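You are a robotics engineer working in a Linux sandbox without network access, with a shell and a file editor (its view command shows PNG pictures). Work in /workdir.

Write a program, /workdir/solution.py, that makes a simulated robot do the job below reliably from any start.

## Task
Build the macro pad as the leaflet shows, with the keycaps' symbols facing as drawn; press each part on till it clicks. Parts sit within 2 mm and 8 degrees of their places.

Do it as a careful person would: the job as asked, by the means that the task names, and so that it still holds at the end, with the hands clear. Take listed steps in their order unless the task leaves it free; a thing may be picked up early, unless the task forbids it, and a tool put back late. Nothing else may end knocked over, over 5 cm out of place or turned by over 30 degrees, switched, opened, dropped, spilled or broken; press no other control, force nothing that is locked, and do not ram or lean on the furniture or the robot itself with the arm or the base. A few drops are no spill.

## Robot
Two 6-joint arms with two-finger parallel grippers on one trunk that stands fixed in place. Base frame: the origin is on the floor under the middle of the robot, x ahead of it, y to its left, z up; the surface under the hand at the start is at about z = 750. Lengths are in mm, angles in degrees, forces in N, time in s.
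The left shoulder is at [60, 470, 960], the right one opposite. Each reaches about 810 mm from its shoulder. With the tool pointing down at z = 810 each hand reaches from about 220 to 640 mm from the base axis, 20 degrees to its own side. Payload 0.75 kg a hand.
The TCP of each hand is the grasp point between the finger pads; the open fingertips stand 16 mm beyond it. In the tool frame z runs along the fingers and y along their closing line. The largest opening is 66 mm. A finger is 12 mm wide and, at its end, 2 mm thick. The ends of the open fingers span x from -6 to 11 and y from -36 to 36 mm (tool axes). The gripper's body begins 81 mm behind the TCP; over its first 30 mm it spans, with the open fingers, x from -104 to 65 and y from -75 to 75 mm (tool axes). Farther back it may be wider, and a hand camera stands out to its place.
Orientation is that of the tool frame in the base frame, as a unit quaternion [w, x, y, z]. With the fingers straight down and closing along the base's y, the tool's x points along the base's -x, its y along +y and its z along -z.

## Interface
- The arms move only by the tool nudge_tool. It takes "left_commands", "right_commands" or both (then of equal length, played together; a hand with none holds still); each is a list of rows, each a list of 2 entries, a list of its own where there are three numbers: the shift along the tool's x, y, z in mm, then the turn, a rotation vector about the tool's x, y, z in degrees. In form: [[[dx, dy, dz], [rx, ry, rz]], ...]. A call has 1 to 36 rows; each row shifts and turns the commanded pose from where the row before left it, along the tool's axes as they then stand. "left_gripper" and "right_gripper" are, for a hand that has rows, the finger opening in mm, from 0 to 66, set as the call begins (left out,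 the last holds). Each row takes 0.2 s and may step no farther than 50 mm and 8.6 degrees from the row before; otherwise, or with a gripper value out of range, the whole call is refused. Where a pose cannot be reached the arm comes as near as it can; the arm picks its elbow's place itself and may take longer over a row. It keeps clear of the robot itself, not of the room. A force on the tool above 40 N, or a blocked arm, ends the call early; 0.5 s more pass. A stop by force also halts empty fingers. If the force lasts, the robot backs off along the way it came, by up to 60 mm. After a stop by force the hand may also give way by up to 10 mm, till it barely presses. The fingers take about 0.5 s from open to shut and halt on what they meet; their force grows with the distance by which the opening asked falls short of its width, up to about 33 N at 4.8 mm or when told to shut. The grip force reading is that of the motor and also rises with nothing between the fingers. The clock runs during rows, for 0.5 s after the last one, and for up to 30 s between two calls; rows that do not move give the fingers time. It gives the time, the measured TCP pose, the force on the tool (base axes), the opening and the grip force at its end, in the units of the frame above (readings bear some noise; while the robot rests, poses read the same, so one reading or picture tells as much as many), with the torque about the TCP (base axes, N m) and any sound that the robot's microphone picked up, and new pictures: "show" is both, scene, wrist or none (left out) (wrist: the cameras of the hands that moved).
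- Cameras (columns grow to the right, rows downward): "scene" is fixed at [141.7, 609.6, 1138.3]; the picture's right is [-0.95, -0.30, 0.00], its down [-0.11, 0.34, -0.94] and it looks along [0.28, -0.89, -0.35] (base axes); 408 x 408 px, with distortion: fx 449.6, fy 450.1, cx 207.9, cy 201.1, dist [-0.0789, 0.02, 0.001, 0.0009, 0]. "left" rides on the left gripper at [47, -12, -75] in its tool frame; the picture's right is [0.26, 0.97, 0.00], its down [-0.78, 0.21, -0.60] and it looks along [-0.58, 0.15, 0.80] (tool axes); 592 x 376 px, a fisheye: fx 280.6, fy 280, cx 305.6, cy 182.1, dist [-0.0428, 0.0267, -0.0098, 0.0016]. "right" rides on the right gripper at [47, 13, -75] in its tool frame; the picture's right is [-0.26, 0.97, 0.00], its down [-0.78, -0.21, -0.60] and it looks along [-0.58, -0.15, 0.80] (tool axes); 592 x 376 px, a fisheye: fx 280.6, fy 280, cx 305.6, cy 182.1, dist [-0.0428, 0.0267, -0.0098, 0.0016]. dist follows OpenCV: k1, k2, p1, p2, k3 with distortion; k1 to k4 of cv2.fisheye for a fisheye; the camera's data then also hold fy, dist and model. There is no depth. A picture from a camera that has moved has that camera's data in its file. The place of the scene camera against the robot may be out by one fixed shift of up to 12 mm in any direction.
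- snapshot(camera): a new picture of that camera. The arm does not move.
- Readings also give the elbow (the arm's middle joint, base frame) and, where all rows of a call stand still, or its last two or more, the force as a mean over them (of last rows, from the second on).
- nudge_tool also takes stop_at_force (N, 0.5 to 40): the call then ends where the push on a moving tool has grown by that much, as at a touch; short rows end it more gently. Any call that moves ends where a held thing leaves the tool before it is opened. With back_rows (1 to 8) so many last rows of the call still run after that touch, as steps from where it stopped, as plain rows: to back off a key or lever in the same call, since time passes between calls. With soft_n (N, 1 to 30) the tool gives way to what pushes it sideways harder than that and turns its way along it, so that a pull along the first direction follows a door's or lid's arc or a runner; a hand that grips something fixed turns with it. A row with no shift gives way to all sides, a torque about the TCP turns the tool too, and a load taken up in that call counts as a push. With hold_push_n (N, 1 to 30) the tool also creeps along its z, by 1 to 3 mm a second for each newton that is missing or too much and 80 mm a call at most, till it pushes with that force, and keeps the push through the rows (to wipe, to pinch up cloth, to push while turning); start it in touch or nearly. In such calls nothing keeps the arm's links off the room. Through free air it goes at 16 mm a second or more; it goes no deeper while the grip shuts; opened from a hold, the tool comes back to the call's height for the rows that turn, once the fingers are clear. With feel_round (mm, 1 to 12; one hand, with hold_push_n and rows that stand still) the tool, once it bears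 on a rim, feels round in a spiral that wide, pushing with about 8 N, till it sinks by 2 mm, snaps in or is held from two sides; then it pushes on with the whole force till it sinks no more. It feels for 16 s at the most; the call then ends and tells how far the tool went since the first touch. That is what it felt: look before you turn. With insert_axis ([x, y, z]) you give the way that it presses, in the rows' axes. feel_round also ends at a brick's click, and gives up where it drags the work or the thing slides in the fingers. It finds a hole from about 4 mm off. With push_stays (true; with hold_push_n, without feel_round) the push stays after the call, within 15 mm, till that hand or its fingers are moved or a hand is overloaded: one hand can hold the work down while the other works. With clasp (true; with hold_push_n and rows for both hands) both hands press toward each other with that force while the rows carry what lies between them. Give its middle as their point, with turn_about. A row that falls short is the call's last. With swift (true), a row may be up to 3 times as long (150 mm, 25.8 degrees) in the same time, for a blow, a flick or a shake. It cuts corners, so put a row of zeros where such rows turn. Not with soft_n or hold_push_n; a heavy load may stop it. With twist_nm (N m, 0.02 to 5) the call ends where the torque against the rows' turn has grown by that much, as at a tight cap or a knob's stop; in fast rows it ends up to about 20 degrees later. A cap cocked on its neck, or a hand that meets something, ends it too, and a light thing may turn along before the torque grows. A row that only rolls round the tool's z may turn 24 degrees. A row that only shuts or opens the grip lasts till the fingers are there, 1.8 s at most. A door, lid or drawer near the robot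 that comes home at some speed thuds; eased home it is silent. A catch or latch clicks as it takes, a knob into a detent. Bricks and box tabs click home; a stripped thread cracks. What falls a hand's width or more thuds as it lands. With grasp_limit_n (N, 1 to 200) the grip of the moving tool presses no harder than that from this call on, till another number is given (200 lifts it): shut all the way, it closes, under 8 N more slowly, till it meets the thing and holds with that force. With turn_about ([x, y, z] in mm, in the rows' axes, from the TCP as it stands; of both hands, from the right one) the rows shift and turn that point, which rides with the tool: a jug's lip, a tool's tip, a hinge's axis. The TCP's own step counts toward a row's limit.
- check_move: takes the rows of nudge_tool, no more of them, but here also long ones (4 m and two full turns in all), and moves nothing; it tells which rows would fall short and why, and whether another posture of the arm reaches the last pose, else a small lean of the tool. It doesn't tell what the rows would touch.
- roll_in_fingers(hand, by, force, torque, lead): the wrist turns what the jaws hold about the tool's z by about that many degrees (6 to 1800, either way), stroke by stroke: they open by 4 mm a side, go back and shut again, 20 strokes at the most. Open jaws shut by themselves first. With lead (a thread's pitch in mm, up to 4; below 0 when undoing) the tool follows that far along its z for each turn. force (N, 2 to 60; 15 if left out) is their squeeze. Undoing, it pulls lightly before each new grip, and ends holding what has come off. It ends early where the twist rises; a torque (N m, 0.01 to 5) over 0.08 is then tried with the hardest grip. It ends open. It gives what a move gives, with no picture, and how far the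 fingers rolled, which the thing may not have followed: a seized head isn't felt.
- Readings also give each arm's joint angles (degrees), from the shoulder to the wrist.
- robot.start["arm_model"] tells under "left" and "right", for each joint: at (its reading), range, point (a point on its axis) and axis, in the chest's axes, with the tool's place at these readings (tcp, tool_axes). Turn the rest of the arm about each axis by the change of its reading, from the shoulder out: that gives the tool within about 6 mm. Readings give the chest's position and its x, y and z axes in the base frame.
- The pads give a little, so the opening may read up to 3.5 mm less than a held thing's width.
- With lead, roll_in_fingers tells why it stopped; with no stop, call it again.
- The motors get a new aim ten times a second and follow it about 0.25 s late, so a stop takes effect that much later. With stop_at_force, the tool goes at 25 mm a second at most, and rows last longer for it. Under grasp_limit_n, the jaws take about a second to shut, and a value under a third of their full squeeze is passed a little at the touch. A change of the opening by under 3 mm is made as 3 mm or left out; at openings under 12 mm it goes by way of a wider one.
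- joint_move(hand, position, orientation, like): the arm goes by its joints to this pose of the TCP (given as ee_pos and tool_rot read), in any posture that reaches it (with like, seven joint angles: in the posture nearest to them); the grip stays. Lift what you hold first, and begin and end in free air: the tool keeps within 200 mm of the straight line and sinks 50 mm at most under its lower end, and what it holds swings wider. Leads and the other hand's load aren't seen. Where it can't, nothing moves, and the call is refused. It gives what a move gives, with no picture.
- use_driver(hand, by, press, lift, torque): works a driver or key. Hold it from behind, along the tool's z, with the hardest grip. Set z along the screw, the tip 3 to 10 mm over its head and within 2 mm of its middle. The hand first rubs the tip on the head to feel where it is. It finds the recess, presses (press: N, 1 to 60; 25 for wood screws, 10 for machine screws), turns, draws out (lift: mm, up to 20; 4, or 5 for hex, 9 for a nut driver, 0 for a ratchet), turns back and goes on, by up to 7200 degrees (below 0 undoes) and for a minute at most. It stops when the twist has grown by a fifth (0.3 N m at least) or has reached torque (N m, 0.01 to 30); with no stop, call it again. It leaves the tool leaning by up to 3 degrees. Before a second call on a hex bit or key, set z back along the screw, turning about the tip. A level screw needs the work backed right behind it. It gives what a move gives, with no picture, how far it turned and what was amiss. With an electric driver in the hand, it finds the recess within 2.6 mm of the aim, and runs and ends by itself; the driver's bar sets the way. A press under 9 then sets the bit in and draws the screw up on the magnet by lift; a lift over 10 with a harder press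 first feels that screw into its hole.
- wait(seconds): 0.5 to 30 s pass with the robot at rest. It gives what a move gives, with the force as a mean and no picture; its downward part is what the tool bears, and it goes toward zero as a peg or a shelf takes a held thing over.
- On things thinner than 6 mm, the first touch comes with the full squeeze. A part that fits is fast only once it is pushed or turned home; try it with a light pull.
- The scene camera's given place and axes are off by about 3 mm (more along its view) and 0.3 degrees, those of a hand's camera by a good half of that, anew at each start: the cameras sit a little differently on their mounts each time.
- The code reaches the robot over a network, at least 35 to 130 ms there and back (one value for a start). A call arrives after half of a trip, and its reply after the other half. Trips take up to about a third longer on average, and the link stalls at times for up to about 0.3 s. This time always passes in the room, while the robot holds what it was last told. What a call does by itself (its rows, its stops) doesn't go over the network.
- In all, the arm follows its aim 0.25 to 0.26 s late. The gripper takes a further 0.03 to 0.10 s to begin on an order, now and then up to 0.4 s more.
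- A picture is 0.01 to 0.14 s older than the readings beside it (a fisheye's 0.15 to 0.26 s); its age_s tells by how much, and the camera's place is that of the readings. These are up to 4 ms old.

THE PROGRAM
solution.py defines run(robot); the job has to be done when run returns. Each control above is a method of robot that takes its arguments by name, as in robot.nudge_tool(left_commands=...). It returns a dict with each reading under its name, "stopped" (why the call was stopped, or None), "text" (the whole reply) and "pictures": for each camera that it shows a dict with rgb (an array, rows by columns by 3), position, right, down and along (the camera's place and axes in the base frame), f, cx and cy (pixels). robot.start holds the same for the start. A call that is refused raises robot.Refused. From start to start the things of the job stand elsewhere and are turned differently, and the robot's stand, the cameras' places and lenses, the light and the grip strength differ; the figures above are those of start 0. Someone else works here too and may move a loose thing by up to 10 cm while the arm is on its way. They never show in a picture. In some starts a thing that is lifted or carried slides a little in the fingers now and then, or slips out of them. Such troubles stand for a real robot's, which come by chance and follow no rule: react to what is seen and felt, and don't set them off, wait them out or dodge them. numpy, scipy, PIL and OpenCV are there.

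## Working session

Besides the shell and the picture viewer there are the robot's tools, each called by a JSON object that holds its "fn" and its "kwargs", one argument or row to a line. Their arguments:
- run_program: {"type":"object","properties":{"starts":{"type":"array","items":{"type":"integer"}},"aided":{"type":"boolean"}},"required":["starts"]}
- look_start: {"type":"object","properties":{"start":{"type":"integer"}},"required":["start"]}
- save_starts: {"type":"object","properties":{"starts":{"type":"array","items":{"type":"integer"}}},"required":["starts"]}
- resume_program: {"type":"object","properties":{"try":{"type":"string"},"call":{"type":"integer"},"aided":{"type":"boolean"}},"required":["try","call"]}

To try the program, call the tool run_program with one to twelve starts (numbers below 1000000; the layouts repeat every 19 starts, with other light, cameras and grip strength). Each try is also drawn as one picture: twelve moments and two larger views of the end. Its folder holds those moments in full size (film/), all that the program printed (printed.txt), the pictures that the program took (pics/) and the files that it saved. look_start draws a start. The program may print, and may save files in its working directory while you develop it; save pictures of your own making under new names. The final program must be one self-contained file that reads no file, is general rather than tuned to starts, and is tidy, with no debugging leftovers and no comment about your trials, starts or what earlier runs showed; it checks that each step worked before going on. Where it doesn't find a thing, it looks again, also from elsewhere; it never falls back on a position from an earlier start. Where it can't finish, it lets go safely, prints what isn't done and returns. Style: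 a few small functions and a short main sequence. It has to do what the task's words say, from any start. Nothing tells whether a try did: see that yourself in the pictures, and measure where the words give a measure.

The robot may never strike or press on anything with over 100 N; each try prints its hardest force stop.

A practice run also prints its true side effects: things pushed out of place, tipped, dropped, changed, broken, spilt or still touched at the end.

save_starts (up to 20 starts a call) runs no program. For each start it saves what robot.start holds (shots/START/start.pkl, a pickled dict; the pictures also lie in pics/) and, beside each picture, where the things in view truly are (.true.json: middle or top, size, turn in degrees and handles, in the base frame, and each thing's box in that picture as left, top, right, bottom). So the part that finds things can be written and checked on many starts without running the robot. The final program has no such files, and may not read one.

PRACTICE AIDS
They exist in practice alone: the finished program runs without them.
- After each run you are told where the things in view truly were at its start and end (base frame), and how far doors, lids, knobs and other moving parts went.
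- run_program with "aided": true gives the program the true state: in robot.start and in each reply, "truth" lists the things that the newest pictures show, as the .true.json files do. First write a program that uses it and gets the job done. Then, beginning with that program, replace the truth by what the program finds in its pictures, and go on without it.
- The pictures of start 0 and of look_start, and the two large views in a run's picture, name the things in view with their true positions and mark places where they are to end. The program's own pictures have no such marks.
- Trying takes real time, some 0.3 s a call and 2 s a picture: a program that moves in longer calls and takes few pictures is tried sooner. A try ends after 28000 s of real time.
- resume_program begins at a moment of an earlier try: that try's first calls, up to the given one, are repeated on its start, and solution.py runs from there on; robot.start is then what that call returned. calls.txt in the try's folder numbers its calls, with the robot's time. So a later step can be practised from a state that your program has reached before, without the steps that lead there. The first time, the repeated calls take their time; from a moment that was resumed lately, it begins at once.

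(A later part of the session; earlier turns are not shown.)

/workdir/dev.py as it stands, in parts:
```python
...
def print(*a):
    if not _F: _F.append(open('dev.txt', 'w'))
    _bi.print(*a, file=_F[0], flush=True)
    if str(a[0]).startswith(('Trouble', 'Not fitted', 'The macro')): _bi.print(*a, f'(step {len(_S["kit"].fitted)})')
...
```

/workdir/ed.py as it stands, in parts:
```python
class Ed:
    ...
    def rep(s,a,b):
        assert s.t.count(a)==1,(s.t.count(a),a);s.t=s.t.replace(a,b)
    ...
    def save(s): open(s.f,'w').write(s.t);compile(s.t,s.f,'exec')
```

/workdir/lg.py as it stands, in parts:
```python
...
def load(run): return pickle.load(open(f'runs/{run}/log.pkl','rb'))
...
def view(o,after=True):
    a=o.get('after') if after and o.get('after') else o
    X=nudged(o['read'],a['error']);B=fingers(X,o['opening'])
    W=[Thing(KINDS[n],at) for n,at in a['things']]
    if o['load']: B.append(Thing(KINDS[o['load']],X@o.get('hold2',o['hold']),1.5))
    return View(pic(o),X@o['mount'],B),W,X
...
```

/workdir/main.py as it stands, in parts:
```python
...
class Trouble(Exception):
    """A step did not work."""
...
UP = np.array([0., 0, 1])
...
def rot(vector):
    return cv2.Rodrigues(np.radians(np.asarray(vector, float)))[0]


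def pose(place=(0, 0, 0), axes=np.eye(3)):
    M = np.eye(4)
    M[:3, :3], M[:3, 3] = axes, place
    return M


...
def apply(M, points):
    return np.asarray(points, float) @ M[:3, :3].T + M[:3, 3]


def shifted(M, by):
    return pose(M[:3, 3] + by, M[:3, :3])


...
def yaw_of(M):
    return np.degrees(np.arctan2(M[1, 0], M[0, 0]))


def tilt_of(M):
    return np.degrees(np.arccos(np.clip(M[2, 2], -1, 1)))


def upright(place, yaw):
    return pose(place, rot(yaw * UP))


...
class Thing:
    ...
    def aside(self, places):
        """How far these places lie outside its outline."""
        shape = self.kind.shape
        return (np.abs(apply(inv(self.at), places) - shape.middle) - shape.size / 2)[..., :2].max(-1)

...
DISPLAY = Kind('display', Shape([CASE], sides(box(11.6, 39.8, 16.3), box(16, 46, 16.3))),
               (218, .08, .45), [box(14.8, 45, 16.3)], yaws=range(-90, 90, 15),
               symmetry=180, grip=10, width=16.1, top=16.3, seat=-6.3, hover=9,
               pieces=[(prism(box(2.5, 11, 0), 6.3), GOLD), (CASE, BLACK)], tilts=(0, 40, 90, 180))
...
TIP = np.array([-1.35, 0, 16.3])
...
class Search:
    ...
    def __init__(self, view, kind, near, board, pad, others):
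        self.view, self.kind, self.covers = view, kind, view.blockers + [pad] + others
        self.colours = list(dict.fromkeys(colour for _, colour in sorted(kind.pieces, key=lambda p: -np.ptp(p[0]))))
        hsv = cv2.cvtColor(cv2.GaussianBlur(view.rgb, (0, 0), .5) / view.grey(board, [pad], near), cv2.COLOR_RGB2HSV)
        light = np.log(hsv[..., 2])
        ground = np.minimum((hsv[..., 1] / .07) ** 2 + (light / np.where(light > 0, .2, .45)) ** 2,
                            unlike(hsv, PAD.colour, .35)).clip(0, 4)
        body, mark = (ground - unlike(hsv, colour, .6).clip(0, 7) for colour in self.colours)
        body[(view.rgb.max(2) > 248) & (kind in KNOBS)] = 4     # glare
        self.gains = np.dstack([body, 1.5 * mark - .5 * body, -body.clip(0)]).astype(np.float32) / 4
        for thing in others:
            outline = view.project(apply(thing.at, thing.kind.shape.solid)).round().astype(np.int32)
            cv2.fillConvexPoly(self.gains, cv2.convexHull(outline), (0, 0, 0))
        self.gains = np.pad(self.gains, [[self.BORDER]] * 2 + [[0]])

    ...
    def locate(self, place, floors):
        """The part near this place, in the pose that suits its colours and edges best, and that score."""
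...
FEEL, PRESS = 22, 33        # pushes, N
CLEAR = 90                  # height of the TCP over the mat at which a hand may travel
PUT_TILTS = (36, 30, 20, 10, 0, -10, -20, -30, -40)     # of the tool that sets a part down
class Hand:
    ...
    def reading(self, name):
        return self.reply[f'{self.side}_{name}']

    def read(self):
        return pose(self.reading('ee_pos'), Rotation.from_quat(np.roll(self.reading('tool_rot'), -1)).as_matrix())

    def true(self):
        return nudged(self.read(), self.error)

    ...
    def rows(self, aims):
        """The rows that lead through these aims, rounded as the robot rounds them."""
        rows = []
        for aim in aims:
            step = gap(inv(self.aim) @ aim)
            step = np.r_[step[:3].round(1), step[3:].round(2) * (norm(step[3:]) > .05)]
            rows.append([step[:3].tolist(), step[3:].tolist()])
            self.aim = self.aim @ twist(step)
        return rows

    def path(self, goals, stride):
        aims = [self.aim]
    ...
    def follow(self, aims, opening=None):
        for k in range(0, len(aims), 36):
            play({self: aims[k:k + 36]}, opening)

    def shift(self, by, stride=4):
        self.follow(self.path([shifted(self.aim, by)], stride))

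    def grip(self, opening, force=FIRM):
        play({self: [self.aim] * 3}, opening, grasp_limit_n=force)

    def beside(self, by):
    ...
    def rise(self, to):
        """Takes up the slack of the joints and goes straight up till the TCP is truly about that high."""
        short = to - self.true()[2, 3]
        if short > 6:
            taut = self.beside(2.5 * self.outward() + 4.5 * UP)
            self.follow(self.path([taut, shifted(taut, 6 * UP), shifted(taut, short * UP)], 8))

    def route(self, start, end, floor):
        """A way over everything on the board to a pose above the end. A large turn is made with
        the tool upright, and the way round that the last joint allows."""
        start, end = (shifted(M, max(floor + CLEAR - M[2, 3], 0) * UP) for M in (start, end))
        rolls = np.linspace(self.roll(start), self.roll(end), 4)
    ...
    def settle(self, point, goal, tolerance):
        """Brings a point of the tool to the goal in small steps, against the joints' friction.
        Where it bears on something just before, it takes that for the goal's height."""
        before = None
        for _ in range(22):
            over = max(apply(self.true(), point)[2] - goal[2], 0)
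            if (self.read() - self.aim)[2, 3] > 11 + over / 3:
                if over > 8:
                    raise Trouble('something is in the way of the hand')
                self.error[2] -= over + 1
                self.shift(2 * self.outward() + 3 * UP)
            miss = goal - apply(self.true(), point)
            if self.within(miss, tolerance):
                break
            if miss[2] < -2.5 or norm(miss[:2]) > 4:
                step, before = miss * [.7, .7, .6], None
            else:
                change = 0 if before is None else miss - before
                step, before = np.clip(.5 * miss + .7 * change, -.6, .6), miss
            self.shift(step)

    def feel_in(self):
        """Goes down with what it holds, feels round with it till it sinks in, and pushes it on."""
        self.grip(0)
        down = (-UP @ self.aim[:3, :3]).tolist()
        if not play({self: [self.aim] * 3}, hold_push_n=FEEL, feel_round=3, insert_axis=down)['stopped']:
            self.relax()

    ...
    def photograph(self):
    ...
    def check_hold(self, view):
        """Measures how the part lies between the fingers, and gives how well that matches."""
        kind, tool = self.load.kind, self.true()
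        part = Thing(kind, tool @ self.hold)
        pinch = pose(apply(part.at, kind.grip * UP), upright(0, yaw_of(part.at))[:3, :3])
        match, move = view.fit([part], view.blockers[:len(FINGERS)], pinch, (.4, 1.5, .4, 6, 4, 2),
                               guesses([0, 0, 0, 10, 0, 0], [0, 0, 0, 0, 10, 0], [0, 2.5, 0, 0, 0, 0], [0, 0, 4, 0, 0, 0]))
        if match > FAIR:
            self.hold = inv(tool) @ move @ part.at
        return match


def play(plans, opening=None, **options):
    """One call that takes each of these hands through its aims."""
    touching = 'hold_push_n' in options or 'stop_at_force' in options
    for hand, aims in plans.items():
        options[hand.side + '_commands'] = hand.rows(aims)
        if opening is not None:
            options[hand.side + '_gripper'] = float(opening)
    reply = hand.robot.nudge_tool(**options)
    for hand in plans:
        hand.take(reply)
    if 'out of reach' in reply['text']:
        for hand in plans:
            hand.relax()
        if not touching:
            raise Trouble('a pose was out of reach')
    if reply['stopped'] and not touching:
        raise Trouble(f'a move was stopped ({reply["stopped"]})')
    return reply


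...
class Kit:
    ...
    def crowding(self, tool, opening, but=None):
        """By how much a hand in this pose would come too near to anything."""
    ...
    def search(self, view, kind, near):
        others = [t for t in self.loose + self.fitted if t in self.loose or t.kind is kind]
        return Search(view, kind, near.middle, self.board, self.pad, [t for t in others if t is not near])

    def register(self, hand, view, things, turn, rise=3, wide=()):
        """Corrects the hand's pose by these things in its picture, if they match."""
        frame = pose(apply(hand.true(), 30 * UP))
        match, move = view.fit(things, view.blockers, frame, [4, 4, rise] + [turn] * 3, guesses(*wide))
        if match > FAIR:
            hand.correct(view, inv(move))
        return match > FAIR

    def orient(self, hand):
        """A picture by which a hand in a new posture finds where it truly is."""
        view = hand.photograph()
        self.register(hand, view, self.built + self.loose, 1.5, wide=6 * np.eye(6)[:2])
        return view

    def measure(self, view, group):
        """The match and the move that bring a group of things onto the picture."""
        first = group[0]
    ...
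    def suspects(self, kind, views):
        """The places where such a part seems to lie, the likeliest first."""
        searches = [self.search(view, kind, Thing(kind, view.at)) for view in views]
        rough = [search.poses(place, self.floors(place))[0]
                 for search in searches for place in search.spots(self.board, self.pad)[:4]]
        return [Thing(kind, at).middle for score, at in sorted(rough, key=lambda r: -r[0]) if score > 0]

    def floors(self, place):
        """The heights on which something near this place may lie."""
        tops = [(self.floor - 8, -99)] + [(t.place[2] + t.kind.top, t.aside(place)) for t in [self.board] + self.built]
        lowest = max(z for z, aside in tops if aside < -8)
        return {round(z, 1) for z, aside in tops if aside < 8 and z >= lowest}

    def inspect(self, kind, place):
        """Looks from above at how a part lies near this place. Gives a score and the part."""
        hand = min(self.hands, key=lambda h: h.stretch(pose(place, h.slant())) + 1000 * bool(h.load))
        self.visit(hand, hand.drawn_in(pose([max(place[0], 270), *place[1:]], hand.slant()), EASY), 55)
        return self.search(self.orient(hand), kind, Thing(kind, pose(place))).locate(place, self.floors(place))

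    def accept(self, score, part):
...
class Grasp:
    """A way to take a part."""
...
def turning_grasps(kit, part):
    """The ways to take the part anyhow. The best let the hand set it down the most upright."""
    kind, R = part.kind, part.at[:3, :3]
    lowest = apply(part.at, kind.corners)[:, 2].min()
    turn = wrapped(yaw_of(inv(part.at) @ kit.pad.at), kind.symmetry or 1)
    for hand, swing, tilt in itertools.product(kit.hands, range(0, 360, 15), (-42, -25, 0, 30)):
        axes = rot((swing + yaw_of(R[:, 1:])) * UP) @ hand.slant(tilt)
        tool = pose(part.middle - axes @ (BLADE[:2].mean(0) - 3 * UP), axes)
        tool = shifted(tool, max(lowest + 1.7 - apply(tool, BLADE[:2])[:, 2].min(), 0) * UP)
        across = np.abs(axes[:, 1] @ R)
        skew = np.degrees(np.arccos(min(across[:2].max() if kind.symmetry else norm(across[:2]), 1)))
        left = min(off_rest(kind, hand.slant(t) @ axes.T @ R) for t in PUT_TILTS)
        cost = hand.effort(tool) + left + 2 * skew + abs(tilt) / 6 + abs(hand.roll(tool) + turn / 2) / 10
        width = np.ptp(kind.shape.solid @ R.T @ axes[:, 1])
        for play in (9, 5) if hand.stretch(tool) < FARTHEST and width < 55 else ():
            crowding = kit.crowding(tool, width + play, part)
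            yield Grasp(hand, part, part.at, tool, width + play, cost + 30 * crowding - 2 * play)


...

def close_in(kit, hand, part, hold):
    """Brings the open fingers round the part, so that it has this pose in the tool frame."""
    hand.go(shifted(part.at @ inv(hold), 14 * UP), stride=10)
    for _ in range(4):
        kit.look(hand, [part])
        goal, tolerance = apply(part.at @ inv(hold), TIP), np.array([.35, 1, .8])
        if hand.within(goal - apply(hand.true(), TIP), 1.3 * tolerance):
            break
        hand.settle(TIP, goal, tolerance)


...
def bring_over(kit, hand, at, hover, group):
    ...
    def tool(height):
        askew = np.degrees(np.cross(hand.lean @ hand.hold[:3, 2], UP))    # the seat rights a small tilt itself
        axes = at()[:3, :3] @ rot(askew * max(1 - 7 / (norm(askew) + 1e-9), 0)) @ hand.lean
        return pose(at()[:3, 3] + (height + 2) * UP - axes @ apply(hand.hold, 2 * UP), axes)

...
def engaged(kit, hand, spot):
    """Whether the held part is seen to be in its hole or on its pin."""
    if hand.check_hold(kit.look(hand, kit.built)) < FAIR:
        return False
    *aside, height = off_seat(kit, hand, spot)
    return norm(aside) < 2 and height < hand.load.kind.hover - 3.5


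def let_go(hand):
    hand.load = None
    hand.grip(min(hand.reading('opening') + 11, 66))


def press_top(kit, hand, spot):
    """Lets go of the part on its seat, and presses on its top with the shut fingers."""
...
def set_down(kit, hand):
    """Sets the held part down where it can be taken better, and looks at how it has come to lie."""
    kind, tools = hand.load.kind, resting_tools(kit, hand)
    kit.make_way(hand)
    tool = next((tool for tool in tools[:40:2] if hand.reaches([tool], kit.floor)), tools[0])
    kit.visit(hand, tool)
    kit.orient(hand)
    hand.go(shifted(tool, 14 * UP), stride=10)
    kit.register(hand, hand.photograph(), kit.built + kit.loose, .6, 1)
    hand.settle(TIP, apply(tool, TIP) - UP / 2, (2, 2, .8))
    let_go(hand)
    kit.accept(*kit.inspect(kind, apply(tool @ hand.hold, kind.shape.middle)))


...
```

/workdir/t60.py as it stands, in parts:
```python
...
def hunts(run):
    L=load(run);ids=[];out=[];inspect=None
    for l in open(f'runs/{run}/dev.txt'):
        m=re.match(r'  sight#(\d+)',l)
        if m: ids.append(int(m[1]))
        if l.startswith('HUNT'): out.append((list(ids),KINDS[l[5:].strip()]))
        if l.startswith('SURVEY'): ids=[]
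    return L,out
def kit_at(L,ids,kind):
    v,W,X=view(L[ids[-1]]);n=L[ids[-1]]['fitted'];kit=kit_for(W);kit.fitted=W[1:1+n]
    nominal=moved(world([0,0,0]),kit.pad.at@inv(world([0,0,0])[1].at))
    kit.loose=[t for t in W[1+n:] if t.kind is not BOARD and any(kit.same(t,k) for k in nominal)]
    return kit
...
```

```bash
cd /workdir && cat dev.py drop.py ed.py lg.py; cat t61.py
```

```text
# ================================================================= DEV APPENDIX
import pickle as _pk, time as _tm, os as _os, builtins as _bi, random as _rd, traceback as _tb
np.set_printoptions(suppress=True, precision=2, linewidth=220)
cv2.setNumThreads(1)
_LOG = []; _F = []
def print(*a):
    if not _F: _F.append(open('dev.txt', 'w'))
    _bi.print(*a, file=_F[0], flush=True)
    if str(a[0]).startswith(('Trouble', 'Not fitted', 'The macro')): _bi.print(*a, f'(step {len(_S["kit"].fitted)})')
def _near(reply, p, name=None):
    T = [t for t in reply.get('truth') or [] if name is None or name in t['name']]
    if not T: return ''
    t = min(T, key=lambda t: norm(np.array(t['centre']) - p))
    return f"{t['name']} {t['centre']} yaw {t['yaw']} tilt {t['tilt']}"
def _wrap(owner, name, after=None, before=None):
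    f = getattr(owner, name) if not isinstance(owner, dict) else owner[name]
    def g(*a, **k):
        if before: before(*a, **k)
        r = f(*a, **k)
        if after: after(r, *a, **k)
        return r
    if isinstance(owner, dict): owner[name] = g
    else: setattr(owner, name, g)
_S = dict(fit=0, shifts=0, calls=0)
def _fit(r, *a, **k): _S['fit'] = r[0]; _S.setdefault('fits', []).append(round(float(r[0]), 2))
_wrap(View, 'fit', _fit)
def _photo(v, h):
    v.hand = h; _S['fits'] = []
    pic = dict(h.reply['pictures'][h.side]); pic['rgb'] = cv2.imencode('.png', pic['rgb'])[1]
    _LOG.append(dict(h=h.side, n=_S['calls'], pic=pic, read=h.read(), error=h.error.copy(), mount=h.mount, opening=h.reading('opening'),
                     load=h.load and h.load.kind.name, hold=None if h.hold is None else h.hold.copy(), clock=h.reply['clock'], truth=h.reply.get('truth'),
                     things=[(t.kind.name, t.at.copy()) for t in _S['kit'].things], fitted=len(_S['kit'].fitted)))
_wrap(Hand, 'photograph', _photo)
_wrap(Kit, '__init__', lambda r, k, robot: _S.update(kit=k))
_wrap(Hand, 'calibrate', lambda r, h, p: print('  mount', h.side, round(h.mount_match, 2)))
_look0 = Kit.look
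def _look(kit, h, group):
    try: return _look0(kit, h, group)
    finally:
        _LOG[-1]['after'] = dict(error=h.error.copy(), things=[(t.kind.name, t.at.copy()) for t in kit.things])
        print(f'  look#{len(_LOG)-1} c{_S["calls"]} t={h.reply["clock"]:.0f}', _S['fits'], 'err', h.error.round(1), group[0].kind.name, group[0].place.round(1), round(yaw_of(group[0].at), 1), 'tip', (apply(h.true(), TIP) - group[0].place).round(1) if not h.load else '')
Kit.look = _look
def _rel(h): return gap(inv(_S['kit'].seat(*_S['kit'].steps[0])) @ h.true() @ h.hold @ pose(2 * UP)).round(1) - [0, 0, 2, 0, 0, 0]
def _hold(q, h, v):
    _LOG[-1]['hold2'] = h.hold.copy(); P = h.true() @ h.hold
    print('     hold', round(q, 2), _rel(h), 'tip', apply(inv(h.hold), TIP).round(1), 'open', h.reading('opening'), 'tool', gap(h.true(), _S['kit'].pad.at @ pose(axes=h.lean))[3:].round(1) if h.lean is not None else '', _near(h.reply, P[:3, 3] + 8 * UP))
_wrap(Hand, 'check_hold', _hold)
_wrap(Hand, 'shift', lambda *a, **k: _S.update(shifts=_S['shifts'] + 1))
_wrap(Hand, 'settle', lambda r, h, p, g, t: print('     settle', _S['shifts'], (g - apply(h.true(), p)).round(2), 'lag', gap(h.aim, h.read())[:3].round(1)), lambda *a: _S.update(shifts=0))
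def _sight(r, k, v):
    _LOG[-1]['after'] = dict(error=v.hand.error.copy(), things=[(t.kind.name, t.at.copy()) for t in k.things])
    print(f'  sight#{len(_LOG)-1} c{_S["calls"]}', v.hand.side, _S['fits'], 'board', k.board is not None, 'seen', len(r), 'missing before', len(k.missing()), v.hand.error.round(1))
_wrap(Kit, 'sight', _sight)
def _survey(r, k):
    print('SURVEY', [(t.kind.name[:7], *t.place[:2].round().astype(int).tolist(), round(yaw_of(t.at))) for t in [k.pad, k.board] + k.loose], 'floor', round(k.floor, 1), [h.error.round(1) for h in k.hands], 'MISSING', [x.name for x in k.missing()])
_wrap(Kit, 'survey', _survey)
_play0 = play
def play(plans, opening=None, **k):
    _S['calls'] += 1; h = list(plans)[0]; t0 = h.reply['clock']
    reply = _play0(plans, opening, **k)
    for l in reply['text'].split('\n'):
        if not l.startswith(('left_', 'right_', 'clock', 'chest', 'left joints', 'right joints', 'stops so far')) and l.strip() and '.png' not in l: print('   TEXT', l[:200])
    if ('hold_push_n' in k or 'stop_at_force' in k) and h.load:
        print('  PUSH', f'c{_S["calls"]}', h.load.kind.name, round(k['stop_at_force']) if 'stop_at_force' in k else 'feel', _rel(h), h.reading('contact_force'), h.reading('opening'), 'dt', round(reply['clock'] - t0, 1), 'clicked', h.clicked)
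    elif 'stop_at_force' in k: print('  TOP', f'c{_S["calls"]}', round(k['stop_at_force']), (apply(h.true(), TIP) - apply(_S['kit'].seat(*_S['kit'].steps[0]), _S['kit'].steps[0][0].top * UP)).round(1), h.reading('contact_force'), 'clicked', h.clicked)
    if len(plans) > 1: print('  BOTH', [(h.reading('ee_pos'), h.reading('contact_force'), h.reading('opening')) for h in plans])
    return reply
_grip0 = Hand.grip
def _grip(h, opening, force=FIRM):
    z = h.read()[:3, 3]
    _grip0(h, opening, force)
    if opening == 0 and h.reading('opening') > 1 and not h.load: print('  GRIP', h.side, h.reading('opening'), h.reading('finger_force'), 'moved', (h.read()[:3, 3] - z).round(1), 'tip', apply(inv(h.hold), TIP).round(2), _near(h.reply, (h.true() @ h.hold)[:3, 3] + 8 * UP))
    elif opening == 0 and h.load: print('  SQUEEZE', h.reading('opening'), h.reading('finger_force'))
Hand.grip = _grip
def _relax(r, h):
    _S['calls'] += 1; print('  RELAX', gap(h.read(), h.aim).round(1), h.reading('contact_force'), h.reply['stopped'])
_wrap(Hand, 'relax', _relax)
def _d(h, T): return f"{h.side} tilt {np.degrees(np.arcsin(T[2, 0])):.0f} stretch {h.stretch(T):.0f} roll {h.roll(T):.0f} at {T[:3, 3].round()}"
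def _p(t): return f"{t.kind.name} {t.middle.round(1)} tilt {tilt_of(t.at):.0f} yaw {yaw_of(t.at):.0f}"
def _before_pick(kit, g):
    print('=====', len(kit.fitted), _p(g.part), f'c{_S["calls"]}', 'FIT' if g.lean is not None else 'TURN', _d(g.hand, g.tool), 'open', round(g.opening), 'cost', round(g.cost), 'crowd', round(kit.crowding(g.tool, g.opening, g.part), 1))
_wrap(globals(), 'pick', None, _before_pick)
_wrap(globals(), 'set_down', None, lambda kit, h: print('SET DOWN', f'c{_S["calls"]}'))
_wrap(globals(), 'resting_tools', lambda r, kit, h: print('   put', _d(h, r[0]), _p(Thing(h.load.kind, r[0] @ h.hold))))
_wrap(globals(), 'recover', None, lambda kit, n: print('RECOVER', n, f'c{_S["calls"]}'))
_wrap(Hand, 'reaches', lambda r, h, T, f: r or print('   unreachable', _d(h, T[0])))
def _inspect(r, k, kind, place):
    h = [h for h in k.hands if h.side == _LOG[-1]['h']][0]
    _LOG[-1]['after'] = dict(error=h.error.copy(), things=[(t.kind.name, t.at.copy()) for t in k.things + [r[1]]]); _LOG[-1]['place'] = place
    print(f'  INSPECT#{len(_LOG)-1} c{_S["calls"]} t={h.reply["clock"]:.0f}', _S['fits'], np.round(place), 'score', round(r[0], 2), _p(r[1]), '|', _near(h.reply, r[1].middle))
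_wrap(Kit, 'inspect', _inspect)
def _orient(v, k, h):
    _LOG[-1]['after'] = dict(error=h.error.copy(), things=[(t.kind.name, t.at.copy()) for t in k.things])
    print(f'  orient#{len(_LOG)-1} c{_S["calls"]}', _S['fits'], 'err', h.error.round(1), 'roll', round(h.roll(h.read())), h.reading('joint angles')[-1])
_wrap(Kit, 'orient', _orient)
_wrap(Kit, 'hunt', None, lambda k, kind, views: print('HUNT', kind.name))
_wrap(globals(), 'slide_board', lambda r, kit, by: print('SLID', kit.slid), lambda kit, by: print('SLIDE', by))
def _start(): return int(_os.getcwd().split('start')[-1])
def _setup(): pass
_run = run
def run(robot):
    t = _tm.process_time(); _setup()
    try: _run(robot)
    except Exception: print(_tb.format_exc()); raise
    finally:
        _pk.dump(_LOG, open('log.pkl', 'wb')); print('cpu', round(_tm.process_time() - t))
# ---- recovery practice: parts are let fall on purpose
_LIMIT = 650
def _setup():
    rd = _S['rd'] = _rd.Random(_start()); k = _start() // 1000 % 10; S = list(STEPS); h = rd.randrange(8)
    sw = lambda i: [s for s in S if s[0] is SWITCH and s[1] == HOLES[i]][0]
    first = {1: [sw(h), sw((h + 3) % 8)], 2: [sw(h), S[8 + h]], 3: [S[17]], 4: [S[18]], 5: [S[16]]}[k]
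    STEPS[:] = first + [s for s in S if not any(s is f for f in first)]
    _S['n'] = len(first); _S['drops'] = {1: [0, 1], 2: [1]}.get(k, [0])
    print('PLAN', [(s[0].name, s[1]) for s in first])
_over0 = bring_over
def bring_over(kit, hand, at, hover, group):
    if len(kit.fitted) in _S['drops']:
        _S['drops'].remove(len(kit.fitted)); rd = _S['rd']
        T = hand.true(); place = T[:3, 3] + rd.uniform(0, .7) * (at()[:3, 3] - T[:3, 3]); place[2] = kit.floor + rd.uniform(50, CLEAR)
        hand.rise(kit.floor + 45); hand.go(pose(place, hand.true()[:3, :3])); print('DROP', place.round()); hand.grip(45)
        raise Trouble('dropped on purpose')
    _over0(kit, hand, at, hover, group)
class _Stop(BaseException): pass
_play1 = play
def play(plans, opening=None, **k):
    if max(h.reply['clock'] for h in _S['kit'].hands) > _LIMIT: raise _Stop
    return _play1(plans, opening, **k)
def _run(robot):
    kit = Kit(robot)
    try:
        persist(kit, Kit.survey, 2)
        while len(kit.fitted) < _S['n'] and persist(kit, do_step, 9): pass
    except _Stop: pass
    print('Not fitted:', _S['n'] - len(kit.fitted))
class Ed:
    def __init__(s,f='main.py'): s.f=f;s.t=open(f).read()
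    def rep(s,a,b):
        assert s.t.count(a)==1,(s.t.count(a),a);s.t=s.t.replace(a,b)
    def between(s,a,b,new):
        assert s.t.count(a)==1,(s.t.count(a),a);i=s.t.index(a);j=s.t.index(b,i+1);s.t=s.t[:i]+new+s.t[j:]
    def save(s): open(s.f,'w').write(s.t);compile(s.t,s.f,'exec')
from dv import *
import sys
def load(run): return pickle.load(open(f'runs/{run}/log.pkl','rb'))
def pic(o): p=dict(o['pic']);p['rgb']=cv2.imdecode(p['rgb'],1) if p['rgb'].ndim<3 else p['rgb'];return p
def view(o,after=True):
    a=o.get('after') if after and o.get('after') else o
    X=nudged(o['read'],a['error']);B=fingers(X,o['opening'])
    W=[Thing(KINDS[n],at) for n,at in a['things']]
    if o['load']: B.append(Thing(KINDS[o['load']],X@o.get('hold2',o['hold']),1.5))
    return View(pic(o),X@o['mount'],B),W,X
def raw(v,centre,size,sc): return draw(v,[],[],centre,size,sc)
if __name__=='__main__':
    L=load(sys.argv[1]);mode=sys.argv[2];ims=[]
    for i in map(int,sys.argv[3:]):
        v,W,X=view(L[i]);held=v.blockers[4:]
        if mode=='full': ims.append(text(draw(v,W+held,v.blockers[:4],sc=1.2),str(i)))
        elif mode=='raw': ims.append(text(draw(v,[],[],sc=1.2),str(i)))
        elif mode=='tip': ims.append(text(draw(v,W+held,v.blockers[:4],apply(X,[3,0,16]),55,3),str(i)))
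        elif mode=='tipraw': ims.append(text(draw(v,[],[],apply(X,[3,0,16]),55,3),str(i)))
    sheet(ims,min(len(ims),2 if mode in('full','raw') else 4))
# one line per insertion
import re,sys,glob
def nums(s): return [float(x) for x in re.findall(r'-?\d+\.?\d*',s)]
for run in sys.argv[1:]:
  for f in sorted(glob.glob(f'runs/{run}_*/dev.txt')):
    L=open(f).read().split('\n');side='?'
    for i,l in enumerate(L):
        if l.startswith('  GRIP'): side=l.split()[1][0]
        if l.startswith('  PUSH') and ' feel ' in l:
            name=l.split(' feel')[0].split(None,2)[2]
            h=[x for x in L[:i] if x.startswith('     hold')][-1];pre=nums(h.split('[')[1].split(']')[0]);tip=nums(h.split('tip')[1].split(']')[0])
            post=nums(l.split('[')[1].split(']')[0]);dt=nums(l.split('dt')[1])[0]
            j=i+1
            while j<len(L) and not L[j].startswith(('=====','Trouble','Not fit','The macro','SLIDE')): j+=1
            blk=L[i:j];how='feel' if 'True' in l else 'press%d'%sum(x.startswith('  PUSH') for x in blk[1:]) if any('PUSH' in x and 'True' in x for x in blk) else 'top' if any('TOP' in x and 'True' in x for x in blk) else 'FAIL'
            w=1 if side=='l' else -1
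            print(f.split('/')[1][:3],f.split('start')[1].split('/')[0].ljust(5),side,name[:6].ljust(6),f'off {pre[0]:4.1f} {pre[1]*w:4.1f} tilt {pre[3]*w:5.1f} {pre[4]:4.1f} {pre[5]:4.1f} tip {tip[1]*w:4.1f} {tip[2]:4.1f} -> {post[0]:4.1f} {post[1]*w:4.1f} {post[2]:4.1f} tilt {post[3]*w:5.1f} {post[4]:4.1f} dt {dt:2.0f}',how)
```

```bash
cd /workdir && python3 - <<'E'
import re,glob,numpy as np
H=[]
for f in sorted(glob.glob('runs/03[0-9]_*/dev.txt')):
    h=[]
    for l in open(f):
        if l.startswith('     settle'):
            v=[float(x) for x in re.findall(r'-?\d+\.?\d*',l.split('lag')[1])]
            h.append((np.hypot(*v[:2]),v[2],int(l.split()[1])))
    if h:
        h=np.array(h);print(f[5:24],len(h),'horiz max',h[:,0].max().round(1),'med',np.median(h[:,0]).round(1),'z',h[:,1].min(),h[:,1].max(),'steps',h[:,2].mean().round(1),h[:,2].max())
E
python3 t61.py 032 035 037; grep -h -B3 -A6 "left the tool" runs/037*/dev.txt | cut -c1-220 | head -60
```

```text
032_start25/dev.txt 12 horiz max 10.4 med 3.8 z -6.5 8.8 steps 9.5 20.0
032_start32/dev.txt 13 horiz max 5.3 med 3.5 z -7.9 4.7 steps 6.9 22.0
032_start35/dev.txt 8 horiz max 5.5 med 2.4 z -4.8 0.4 steps 10.1 18.0
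032_start39/dev.txt 17 horiz max 4.9 med 2.9 z -9.7 11.0 steps 9.6 22.0
035_start0/dev.txt 9 horiz max 4.7 med 2.3 z -6.1 1.7 steps 10.1 20.0
035_start11/dev.txt 11 horiz max 5.4 med 1.1 z -5.2 3.6 steps 10.5 22.0
035_start16/dev.txt 6 horiz max 5.0 med 1.5 z -6.3 0.6 steps 9.2 19.0
035_start18/dev.txt 10 horiz max 19.7 med 3.2 z -10.0 3.5 steps 13.9 22.0
035_start19/dev.txt 8 horiz max 14.1 med 3.4 z -6.0 5.8 steps 12.4 23.0
035_start25/dev.txt 8 horiz max 4.9 med 3.7 z -7.3 6.2 steps 11.9 20.0
035_start26/dev.txt 7 horiz max 5.2 med 4.0 z -6.1 2.7 steps 7.6 19.0
035_start27/dev.txt 8 horiz max 4.7 med 2.8 z -5.8 0.4 steps 8.1 16.0
035_start37/dev.txt 9 horiz max 11.1 med 8.5 z -41.5 0.3 steps 24.1 44.0
035_start6/dev.txt 9 horiz max 5.6 med 1.9 z -4.2 -0.5 steps 12.8 22.0
035_start7/dev.txt 8 horiz max 10.2 med 3.4 z -7.2 1.0 steps 12.8 22.0
035_start8/dev.txt 3 horiz max 2.3 med 1.4 z 0.7 2.5 steps 13.7 22.0
037_start1007/dev.t 16 horiz max 4.7 med 2.4 z -6.7 2.1 steps 8.9 22.0
037_start1012/dev.t 15 horiz max 9.7 med 3.2 z -6.5 -0.1 steps 12.3 23.0
037_start1013/dev.t 11 horiz max 4.8 med 2.5 z -10.1 5.2 steps 13.1 22.0
037_start1015/dev.t 21 horiz max 43.7 med 3.6 z -6.0 1.8 steps 12.0 23.0
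037_start2000/dev.t 5 horiz max 5.7 med 4.5 z -9.0 -0.5 steps 7.6 12.0
037_start2002/dev.t 4 horiz max 11.4 med 3.2 z -8.6 4.2 steps 11.2 19.0
037_start2013/dev.t 3 horiz max 3.8 med 2.7 z -4.1 3.5 steps 14.7 20.0
037_start2014/dev.t 11 horiz max 8.7 med 3.8 z -1.4 26.2 steps 11.9 22.0
037_start3002/dev.t 1 horiz max 4.1 med 4.1 z -3.5 -3.5 steps 4.0 4.0
037_start4017/dev.t 2 horiz max 4.1 med 2.9 z -4.1 -3.1 steps 10.0 14.0
037_start5002/dev.t 20 horiz max 26.7 med 2.7 z -7.8 5.5 steps 11.5 24.0
037_start5016/dev.t 17 horiz max 13.3 med 2.1 z -5.3 11.7 steps 13.7 23.0
032 25    r displa off -0.2 -0.7 tilt   0.0  3.3  0.6 tip -0.1 10.5 -> -5.4 -4.1  2.0 tilt  -1.6  0.4 dt 18 press3
032 25    r small  off  0.3  0.4 tilt  10.1  1.4  0.2 tip -3.2  5.2 ->  2.3 -2.8 -5.8 tilt   7.7  1.2 dt  4 feel
032 25    r large  off -0.5 -0.3 tilt   2.9 -6.7 -0.1 tip -1.8  4.9 ->  2.3 -2.2 -4.8 tilt   1.6 -7.1 dt  4 feel
032 25    l switch off -0.2  0.1 tilt  -1.1 -0.8  0.3 tip -0.6 10.4 ->  0.5 -1.4 -0.8 tilt  -3.0 -1.6 dt  5 feel
032 32    r displa off -0.3  0.3 tilt  -0.7  1.3  0.7 tip -1.3 10.9 -> -0.4 -0.1 -0.3 tilt  -2.6  1.2 dt 14 feel
032 32    r small  off  0.3 -0.1 tilt  -2.3  1.6  0.0 tip -0.6  4.2 ->  1.2 -1.0 -0.1 tilt  -4.0  0.3 dt  8 feel
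032 32    r large  off -0.2  0.4 tilt  -3.8  0.3  0.1 tip -1.1  5.2 ->  0.7 -0.9 -1.5 tilt  -5.4 -1.7 dt 10 feel
032 32    l switch off -0.3 -0.4 tilt  -1.0  1.4  0.9 tip  0.1 10.3 -> -0.3  0.0  0.7 tilt  -1.4  1.7 dt  3 feel
032 35    l displa off -0.3  0.3 tilt  -4.6  4.1  0.4 tip -0.4  9.5 -> -0.9 -1.6  1.2 tilt  -6.8  2.9 dt 12 feel
032 35    l large  off  0.4  0.0 tilt  -0.4  1.0 -0.2 tip  0.9  2.8 ->  0.7 -4.9 -3.4 tilt  -2.3  0.4 dt  4 feel
032 35    l switch off -0.2  0.0 tilt   0.8 -0.0  0.2 tip -1.0 10.8 ->  0.1 -0.4 -0.8 tilt  -0.2 -0.3 dt  4 feel
032 39    r displa off -0.4 -0.6 tilt  -0.2  2.9  0.7 tip -2.5 10.0 -> -0.6 -1.4  0.0 tilt  -1.6  1.8 dt 11 feel
032 39    r small  off -0.0 -0.1 tilt  -1.3 -1.0  0.2 tip -2.3  3.8 ->  1.9 -3.4 -4.6 tilt  -3.1 -2.1 dt 10 feel
032 39    l large  off  0.7 -1.0 tilt  -3.6 -4.0 -0.1 tip  0.8  2.7 ->  4.0 -5.2 -2.9 tilt  -6.3 -5.8 dt  6 feel
032 39    l switch off -0.4 -0.2 tilt  -0.8 -0.2 -1.4 tip -2.1 10.9 ->  0.5 -0.9 -0.7 tilt  -2.4 -0.1 dt  5 feel
037 1007  r switch off -0.2  0.5 tilt  -4.4  1.2 -0.0 tip -0.9 10.6 ->  0.2 -1.4 -0.7 tilt  -5.6  1.0 dt  3 feel
037 1007  l switch off -0.3  0.2 tilt   3.0 -3.0  1.4 tip -1.3 10.5 ->  0.7 -1.9 -0.6 tilt   1.0 -4.0 dt  7 feel
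037 1012  r switch off  0.1  0.1 tilt  -2.6 -2.0  0.2 tip -0.4 10.5 ->  0.4 -0.8  1.0 tilt  -3.0 -1.8 dt  2 feel
037 1013  r switch off -0.0  0.1 tilt  -1.5 -0.6 -1.7 tip -1.8 10.9 ->  0.7 -1.7  1.2 tilt  -2.7 -1.4 dt  5 feel
037 1013  r switch off  0.2  0.7 tilt  -2.1  2.7 -0.2 tip -2.0 10.9 ->  0.0 -1.5 -1.1 tilt  -3.6  2.2 dt  6 feel
037 1015  l switch off  0.5 -0.0 tilt  -0.0 -2.6 -2.9 tip -1.0 11.8 ->  0.3 -1.4 -1.8 tilt  -1.1 -2.6 dt  3 feel
037 2000  l switch off -0.3 -0.4 tilt  -5.6 -3.9  0.7 tip -1.8 10.5 ->  1.2 -2.3 -0.5 tilt  -7.2 -4.1 dt  3 feel
037 2002  l switch off  0.1 -0.4 tilt   0.0 -0.1 -0.6 tip -0.8 10.9 ->  0.1 -0.0  0.2 tilt  -1.0  0.1 dt  4 feel
037 2013  l switch off -0.6 -0.4 tilt   0.7 -0.7  0.5 tip -1.6 10.6 -> -0.1 -0.4 -0.7 tilt  -1.3 -0.8 dt 12 feel
037 2014  l switch off -0.5 -0.7 tilt  -5.1 -1.9  1.2 tip  0.3 10.4 -> -1.4 -0.0  1.6 tilt  -7.7 -3.6 dt 18 FAIL
037 2014  l switch off -0.6 -0.4 tilt  -1.9  0.8 -1.0 tip -1.4 10.6 -> -0.6 -1.3 -1.2 tilt  -4.2  0.4 dt 19 feel
  look#25 c97 t=162 [0.82, 0.88] err [ 0.8  2.   1.   1.   1.2 -0.3] switch [400.1 -52.2 758.6] -25.1 tip [2.8 6.1 9.9]
     settle 5 [0.52 0.4  0.62] lag [-1.3  2.7  5.2]
  look#26 c103 t=167 [0.77, 0.92] err [ 0.8  2.   0.5  1.   1.4 -0.3] switch [400.3 -52.  758.6] -25.0 tip [2.1 5.2 7.2]
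Trouble: a move was stopped (stopped in row 2 (right hand): the held thing left the tool; the commanded pose is now the measured one)
RECOVER 2 c104
  sight#30 c116 right [] board True seen 6 missing before 19 [-3.6  2.4  1.8  0.8  0.2 -0.7]
  sight#31 c118 right [0.93] board True seen 5 missing before 14 [-5.2  2.4  0.9  1.1 -0.2 -1. ]
  sight#32 c120 right [0.9] board True seen 9 missing before 13 [-4.8  2.2  0.3  1.1 -0.1 -0.8]
  sight#33 c123 left [] board True seen 8 missing before 11 [-8.7  1.  -1.7 -0.7 -3.1 -1.3]
  sight#34 c125 left [0.77] board True seen 8 missing before 4 [-6.4  1.1  0.2  0.1 -2.7 -1.5]
```

```bash
cd /workdir && cp main.py main_v6.py && cat > e1.py <<'E'
from ed import Ed
e=Ed()
e.rep('''            self.follow(self.path([taut, shifted(taut, 6 * UP), shifted(taut, short * UP)], 8))
''','''            self.follow(self.path([taut, shifted(taut, 6 * UP), shifted(taut, short * UP)], 8))
        for _ in range(3):
            short = to - self.true()[2, 3]
            if short > 6:
                self.shift(short * UP, 8)
''')
e.rep('''        play({self: [self.aim] * 3}, opening, grasp_limit_n=force)
''','''        aim = self.aim
        if play({self: [aim] * 3}, opening, grasp_limit_n=force)['stopped']:   # as when the part jumps in the jaws
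            self.follow(self.path([aim] * 3, 10))
''')
e.rep('''    touching = 'hold_push_n' in options or 'stop_at_force' in options
''','''    touching = options.keys() & {'hold_push_n', 'stop_at_force', 'grasp_limit_n'}
''')
e.rep('''            if (self.read() - self.aim)[2, 3] > 11 + over / 3:
                if over > 8:
                    raise Trouble('something is in the way of the hand')
''','''            lag = (self.read() - self.aim)[:3, 3]
            bears = lag[2] > 11 + over / 3
            if bears and over > 8 or norm(lag[:2]) > 18:
                raise Trouble('something is in the way of the hand')
            if bears:
''')
e.rep('''        self.grip(0)
        down =''','''        self.grip(0)
        if self.reading('opening') < 7:
            raise Trouble(f'the {self.load.kind.name} has slipped out')
        down =''')
e.rep('''        pinch = pose(apply(part.at, kind.grip * UP), upright(0, yaw_of(part.at))[:3, :3])
''','''        pinch = upright(apply(tool, TIP), yaw_of(tool[:, 1:]))
''')
e.rep('''        askew = np.degrees(np.cross(hand.lean @ hand.hold[:3, 2], UP))    # the seat rights a small tilt itself
        axes = at()[:3, :3] @ rot(askew * max(1 - 7 / (norm(askew) + 1e-9), 0)) @ hand.lean
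''','''        askew = np.degrees(np.cross(hand.lean @ hand.hold[:3, 2], UP)) + [SAG * hand.way, 0, 0]
        axes = at()[:3, :3] @ rot(askew * max(1 - 2 / (norm(askew) + 1e-9), 0)) @ hand.lean
''')
e.rep('''CLEAR = 90 ''','''SAG = 1.5                   # how far the wrist gives under such a push
CLEAR = 90 ''')
e.rep('''    return norm(aside) < 2 and height < hand.load.kind.hover - 3.5
''','''    return norm(aside) < 2 and height < hand.load.kind.hover - 3.5 and tilt_of(hand.true() @ hand.hold) < 8
''')
e.rep('''            crowding = kit.crowding(tool, width + play, part)
            yield Grasp(hand, part, part.at, tool, width + play, cost + 30 * crowding - 2 * play)
''','''            crowding = 30 * kit.crowding(tool, width + play, part) + 4 * kit.crowding(tool, width + play + 8, part)
            yield Grasp(hand, part, part.at, tool, width + play, cost + crowding - 2 * play)
''')
e.rep('''def close_in(kit, hand, part, hold):''','''def close_in(kit, hand, part, hold, tolerance):''')
e.rep('''        goal, tolerance = apply(part.at @ inv(hold), TIP), np.array([.35, 1, .8])
''','''        goal = apply(part.at @ inv(hold), TIP)
''')
e.rep('''        close_in(kit, hand, part, hold)
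''','''        close_in(kit, hand, part, hold, np.array([1, 1.5, 1] if grasp.lean is None else [.35, 1, .8]))
''')
e.rep('''    kit.register(hand, hand.photograph(), kit.built + kit.loose, .6, 1)
    hand.settle(TIP, apply(tool, TIP) - UP / 2, (2, 2, .8))
''','''    view = hand.photograph()
    kit.register(hand, view, kit.built + kit.loose, .6, 1)
    hand.check_hold(view)
    lowest = min(apply(hand.hold, kind.corners), key=lambda corner: apply(hand.true(), corner)[2])
    hand.settle(lowest, np.r_[apply(tool, lowest)[:2], kit.floor - .5], (2, 2, .8))
''')
e.rep('''                hand.load = None
        hand.rise(kit.floor + CLEAR - 10)
''','''                hand.load = None
        elif hand.reading('finger_force') > 4:
            let_go(hand)
        hand.rise(kit.floor + CLEAR - 10)
''')
e.rep('''        for thing in others:
            outline''','''        for thing in others + view.blockers:
            outline''')
e.rep('''        return [Thing(kind, at).middle for score, at in sorted(rough, key=lambda r: -r[0]) if score > 0]
''','''        rough = [self.weigh(score, Thing(kind, at)) for score, at in rough]
        return [part.middle for score, part in sorted(rough, key=lambda r: -r[0]) if score > 0]

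    def weigh(self, score, part):
        """A find beside the board counts for less, and for nothing if the part is as dark as the table."""
        return score * (1 if self.board.aside(part.middle) < 0 else .7 * (part.kind is not DISPLAY)), part
''')
e.rep('''        return self.search(self.orient(hand), kind, Thing(kind, pose(place))).locate(place, self.floors(place))
''','''        search = self.search(self.orient(hand), kind, Thing(kind, pose(place)))
        return self.weigh(*search.locate(place, self.floors(place)))
''')
e.save()
E
python3 e1.py && cat t60.py && cat dv.py | head -60; grep -h "finger_force\|GRIP" runs/037_start1007/dev.txt | head -5
```

```text
# hunts replayed on the survey views of a run
from t57 import *
import re
def hunts(run):
    L=load(run);ids=[];out=[];inspect=None
    for l in open(f'runs/{run}/dev.txt'):
        m=re.match(r'  sight#(\d+)',l)
        if m: ids.append(int(m[1]))
        if l.startswith('HUNT'): out.append((list(ids),KINDS[l[5:].strip()]))
        if l.startswith('SURVEY'): ids=[]
    return L,out
def kit_at(L,ids,kind):
    v,W,X=view(L[ids[-1]]);n=L[ids[-1]]['fitted'];kit=kit_for(W);kit.fitted=W[1:1+n]
    nominal=moved(world([0,0,0]),kit.pad.at@inv(world([0,0,0])[1].at))
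    kit.loose=[t for t in W[1+n:] if t.kind is not BOARD and any(kit.same(t,k) for k in nominal)]
    return kit
if __name__=='__main__':
  ims=[]
  for s in sys.argv[2:]:
    L,H=hunts(f'{sys.argv[1]}_start{s}')
    for ids,kind in H[:3]:
        kit=kit_at(L,ids,kind);views=[view(L[i])[0] for i in ids];t0=time.time()
        searches=[kit.search(v,kind,Thing(kind,v.at)) for v in views]
        rough=sorted([(*S.poses(p,kit.floors(p))[0],S.view,k) for S in searches for k,p in enumerate(S.spots(kit.board,kit.pad)[:4])],key=lambda r:-r[0]);F=[]
        for r in rough:
            if all(norm(Thing(kind,r[1]).middle[:2]-Thing(kind,f[1]).middle[:2])>14 for f in F): F.append(r)
        print(s,ids[0],len(ids),kind.name,f'{time.time()-t0:.1f}s',[(round(f[0],2),f[3],*Thing(kind,f[1]).middle.round().astype(int).tolist()) for f in F[:4]])
        ims+=[text(raw(f[2],Thing(kind,f[1]).middle,25,2),f'{s} {f[0]:.2f}') for f in F[:3]]
  sheet(ims,12)
from main import *
import pickle,time,glob
np.set_printoptions(suppress=True, precision=2, linewidth=200)
cv2.setNumThreads(1)
KINDS={k.name:k for k in [BOARD,PAD,SWITCH,DISPLAY]+KEYCAPS+KNOBS}
def fingers(X,op): return [Thing(k,X@pose([0,w*op/2,0]),.5) for w,k in FINGERS]
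def world(d):
    W=[Thing(BOARD,pose([375,-90,758])),Thing(PAD,pose([395,-90,775.8]))]+[Thing(SWITCH,pose([435-60*(i//4),125.3-35*(i%4),759])) for i in range(8)]
    for k,v in dict(orange=[447,-203],white=[387,-203],blue=[327,-203],teal=[447,-252],purple=[387,-252],yellow=[327,-252],red=[387,-301],green=[447,-301]).items(): W.append(Thing(KINDS[k+' keycap'],pose(v+[758])))
    W+=[Thing(KNOBS[0],pose([310.2,59.7,758])),Thing(KNOBS[1],pose([310.2,114.8,758])),Thing(DISPLAY,pose([297,-70,758]))]
    carry(W,pose(d));return W
def draw(v,things,covers,centre=None,size=40,sc=2):
    im=(255*((v.rgb[:,:,::-1]-1)/255.)**.7).astype(np.uint8);o=np.zeros(2)
    if centre is not None:
        c=v.project(np.array(centre)).round().astype(int);o=c-size;im=cv2.copyMakeBorder(im,300,300,300,300,0)[o[1]+300:o[1]+300+2*size,o[0]+300:o[0]+300+2*size]
    im=cv2.resize(im,None,fx=sc,fy=sc,interpolation=cv2.INTER_CUBIC)
    for u in v.project(v.samples(list(things),list(covers))[0]):
        cv2.circle(im,tuple(np.round(((u-o+.5)*sc-.5)*16).astype(int).tolist()),10,(0,255,0),-1,cv2.LINE_AA,4)
    return im[::-1,::-1].copy()
def sheet(ims,n,name='v/m.png'):
    ims=list(ims)
    while len(ims)%n: ims.append(ims[0]*0)
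    cv2.imwrite(name,np.vstack([np.hstack(ims[i:i+n]) for i in range(0,len(ims),n)]))
def text(im,s): cv2.putText(im,s,(3,14),0,.45,(0,255,255),1);return im
  GRIP left 13.3 15.3 moved [ 0.4 -1.1  0.1] tip [ 0.01 -0.45  9.62] key switch [435.0, 125.0, 768.0] yaw -90.0 tilt 1
  GRIP left 16.4 13.1 moved [ 0.3  0.1 -1. ] tip [0.9  4.81 9.13] key switch [397.0, 0.0, 766.0] yaw -93.0 tilt 108
  GRIP left 14.8 13.3 moved [1.1 0.4 0. ] tip [ 3.37 -0.3  12.95] key switch [304.0, 22.0, 766.0] yaw -1.0 tilt 73
  GRIP right 14.0 14.5 moved [-0.5  0.2  0.6] tip [-0.01  1.21 11.18] key switch [307.0, 15.0, 767.0] yaw -165.0 tilt 33
  GRIP right 13.3 15.5 moved [-0.1 -0.6  0.1] tip [-0.03  0.47 11.33] key switch [307.0, 14.0, 766.0] yaw -165.0 tilt 29
```

```bash
cd /workdir && cat > t64.py <<'E'
from t60 import *
for s in sys.argv[2:]:
    L,H=hunts(f'{sys.argv[1]}_start{s}')
    for ids,kind in H[:1]:
        kit=kit_at(L,ids,kind);views=[view(L[i])[0] for i in ids];t0=time.time()
        F=[]
        for p in kit.suspects(kind,views):
            if all(norm((p-f)[:2])>14 for f in F): F.append(p)
        print(s,kind.name,f'{time.time()-t0:.1f}s',[f.round().astype(int).tolist() for f in F[:4]])
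E
timeout 500 python3 t64.py 037 2000 2002 2013 3002 4017 5002 5016; for s in 2000 2002 2013 3002 4017 5002 5016; do grep -m1 DROP runs/037_start$s/dev.txt; done
```

```text
2000 teal keycap 0.7s [[464, -254, 764]]
2002 green keycap 1.3s [[428, -132, 763]]
2013 blue keycap 4.5s [[293, -75, 763], [288, -60, 763], [337, 10, 781], [333, -57, 781]]
3002 small knob 8.5s [[365, -43, 780], [270, -332, 764], [345, -338, 756], [306, -338, 756]]
4017 large knob 3.7s [[286, 27, 765], [287, 92, 765], [284, -144, 772], [291, -50, 772]]
5002 display 16.5s [[415, -65, 785], [386, -300, 769], [464, -171, 767], [432, -172, 769]]
5016 display 16.8s [[257, 3, 765], [352, -303, 766], [336, -86, 765], [428, -174, 766]]
DROP [ 469. -262.  839.]
DROP [ 430. -133.  838.]
DROP [292. -69. 841.]
DROP [364. -47. 838.]
DROP [341.  37. 838.]
DROP [408. -65. 809.]
DROP [346. -74. 819.]
```

```bash
cd /workdir && cat main.py dev.py > solution.py && python3 -c "import solution"
```

```text
(no output)
```

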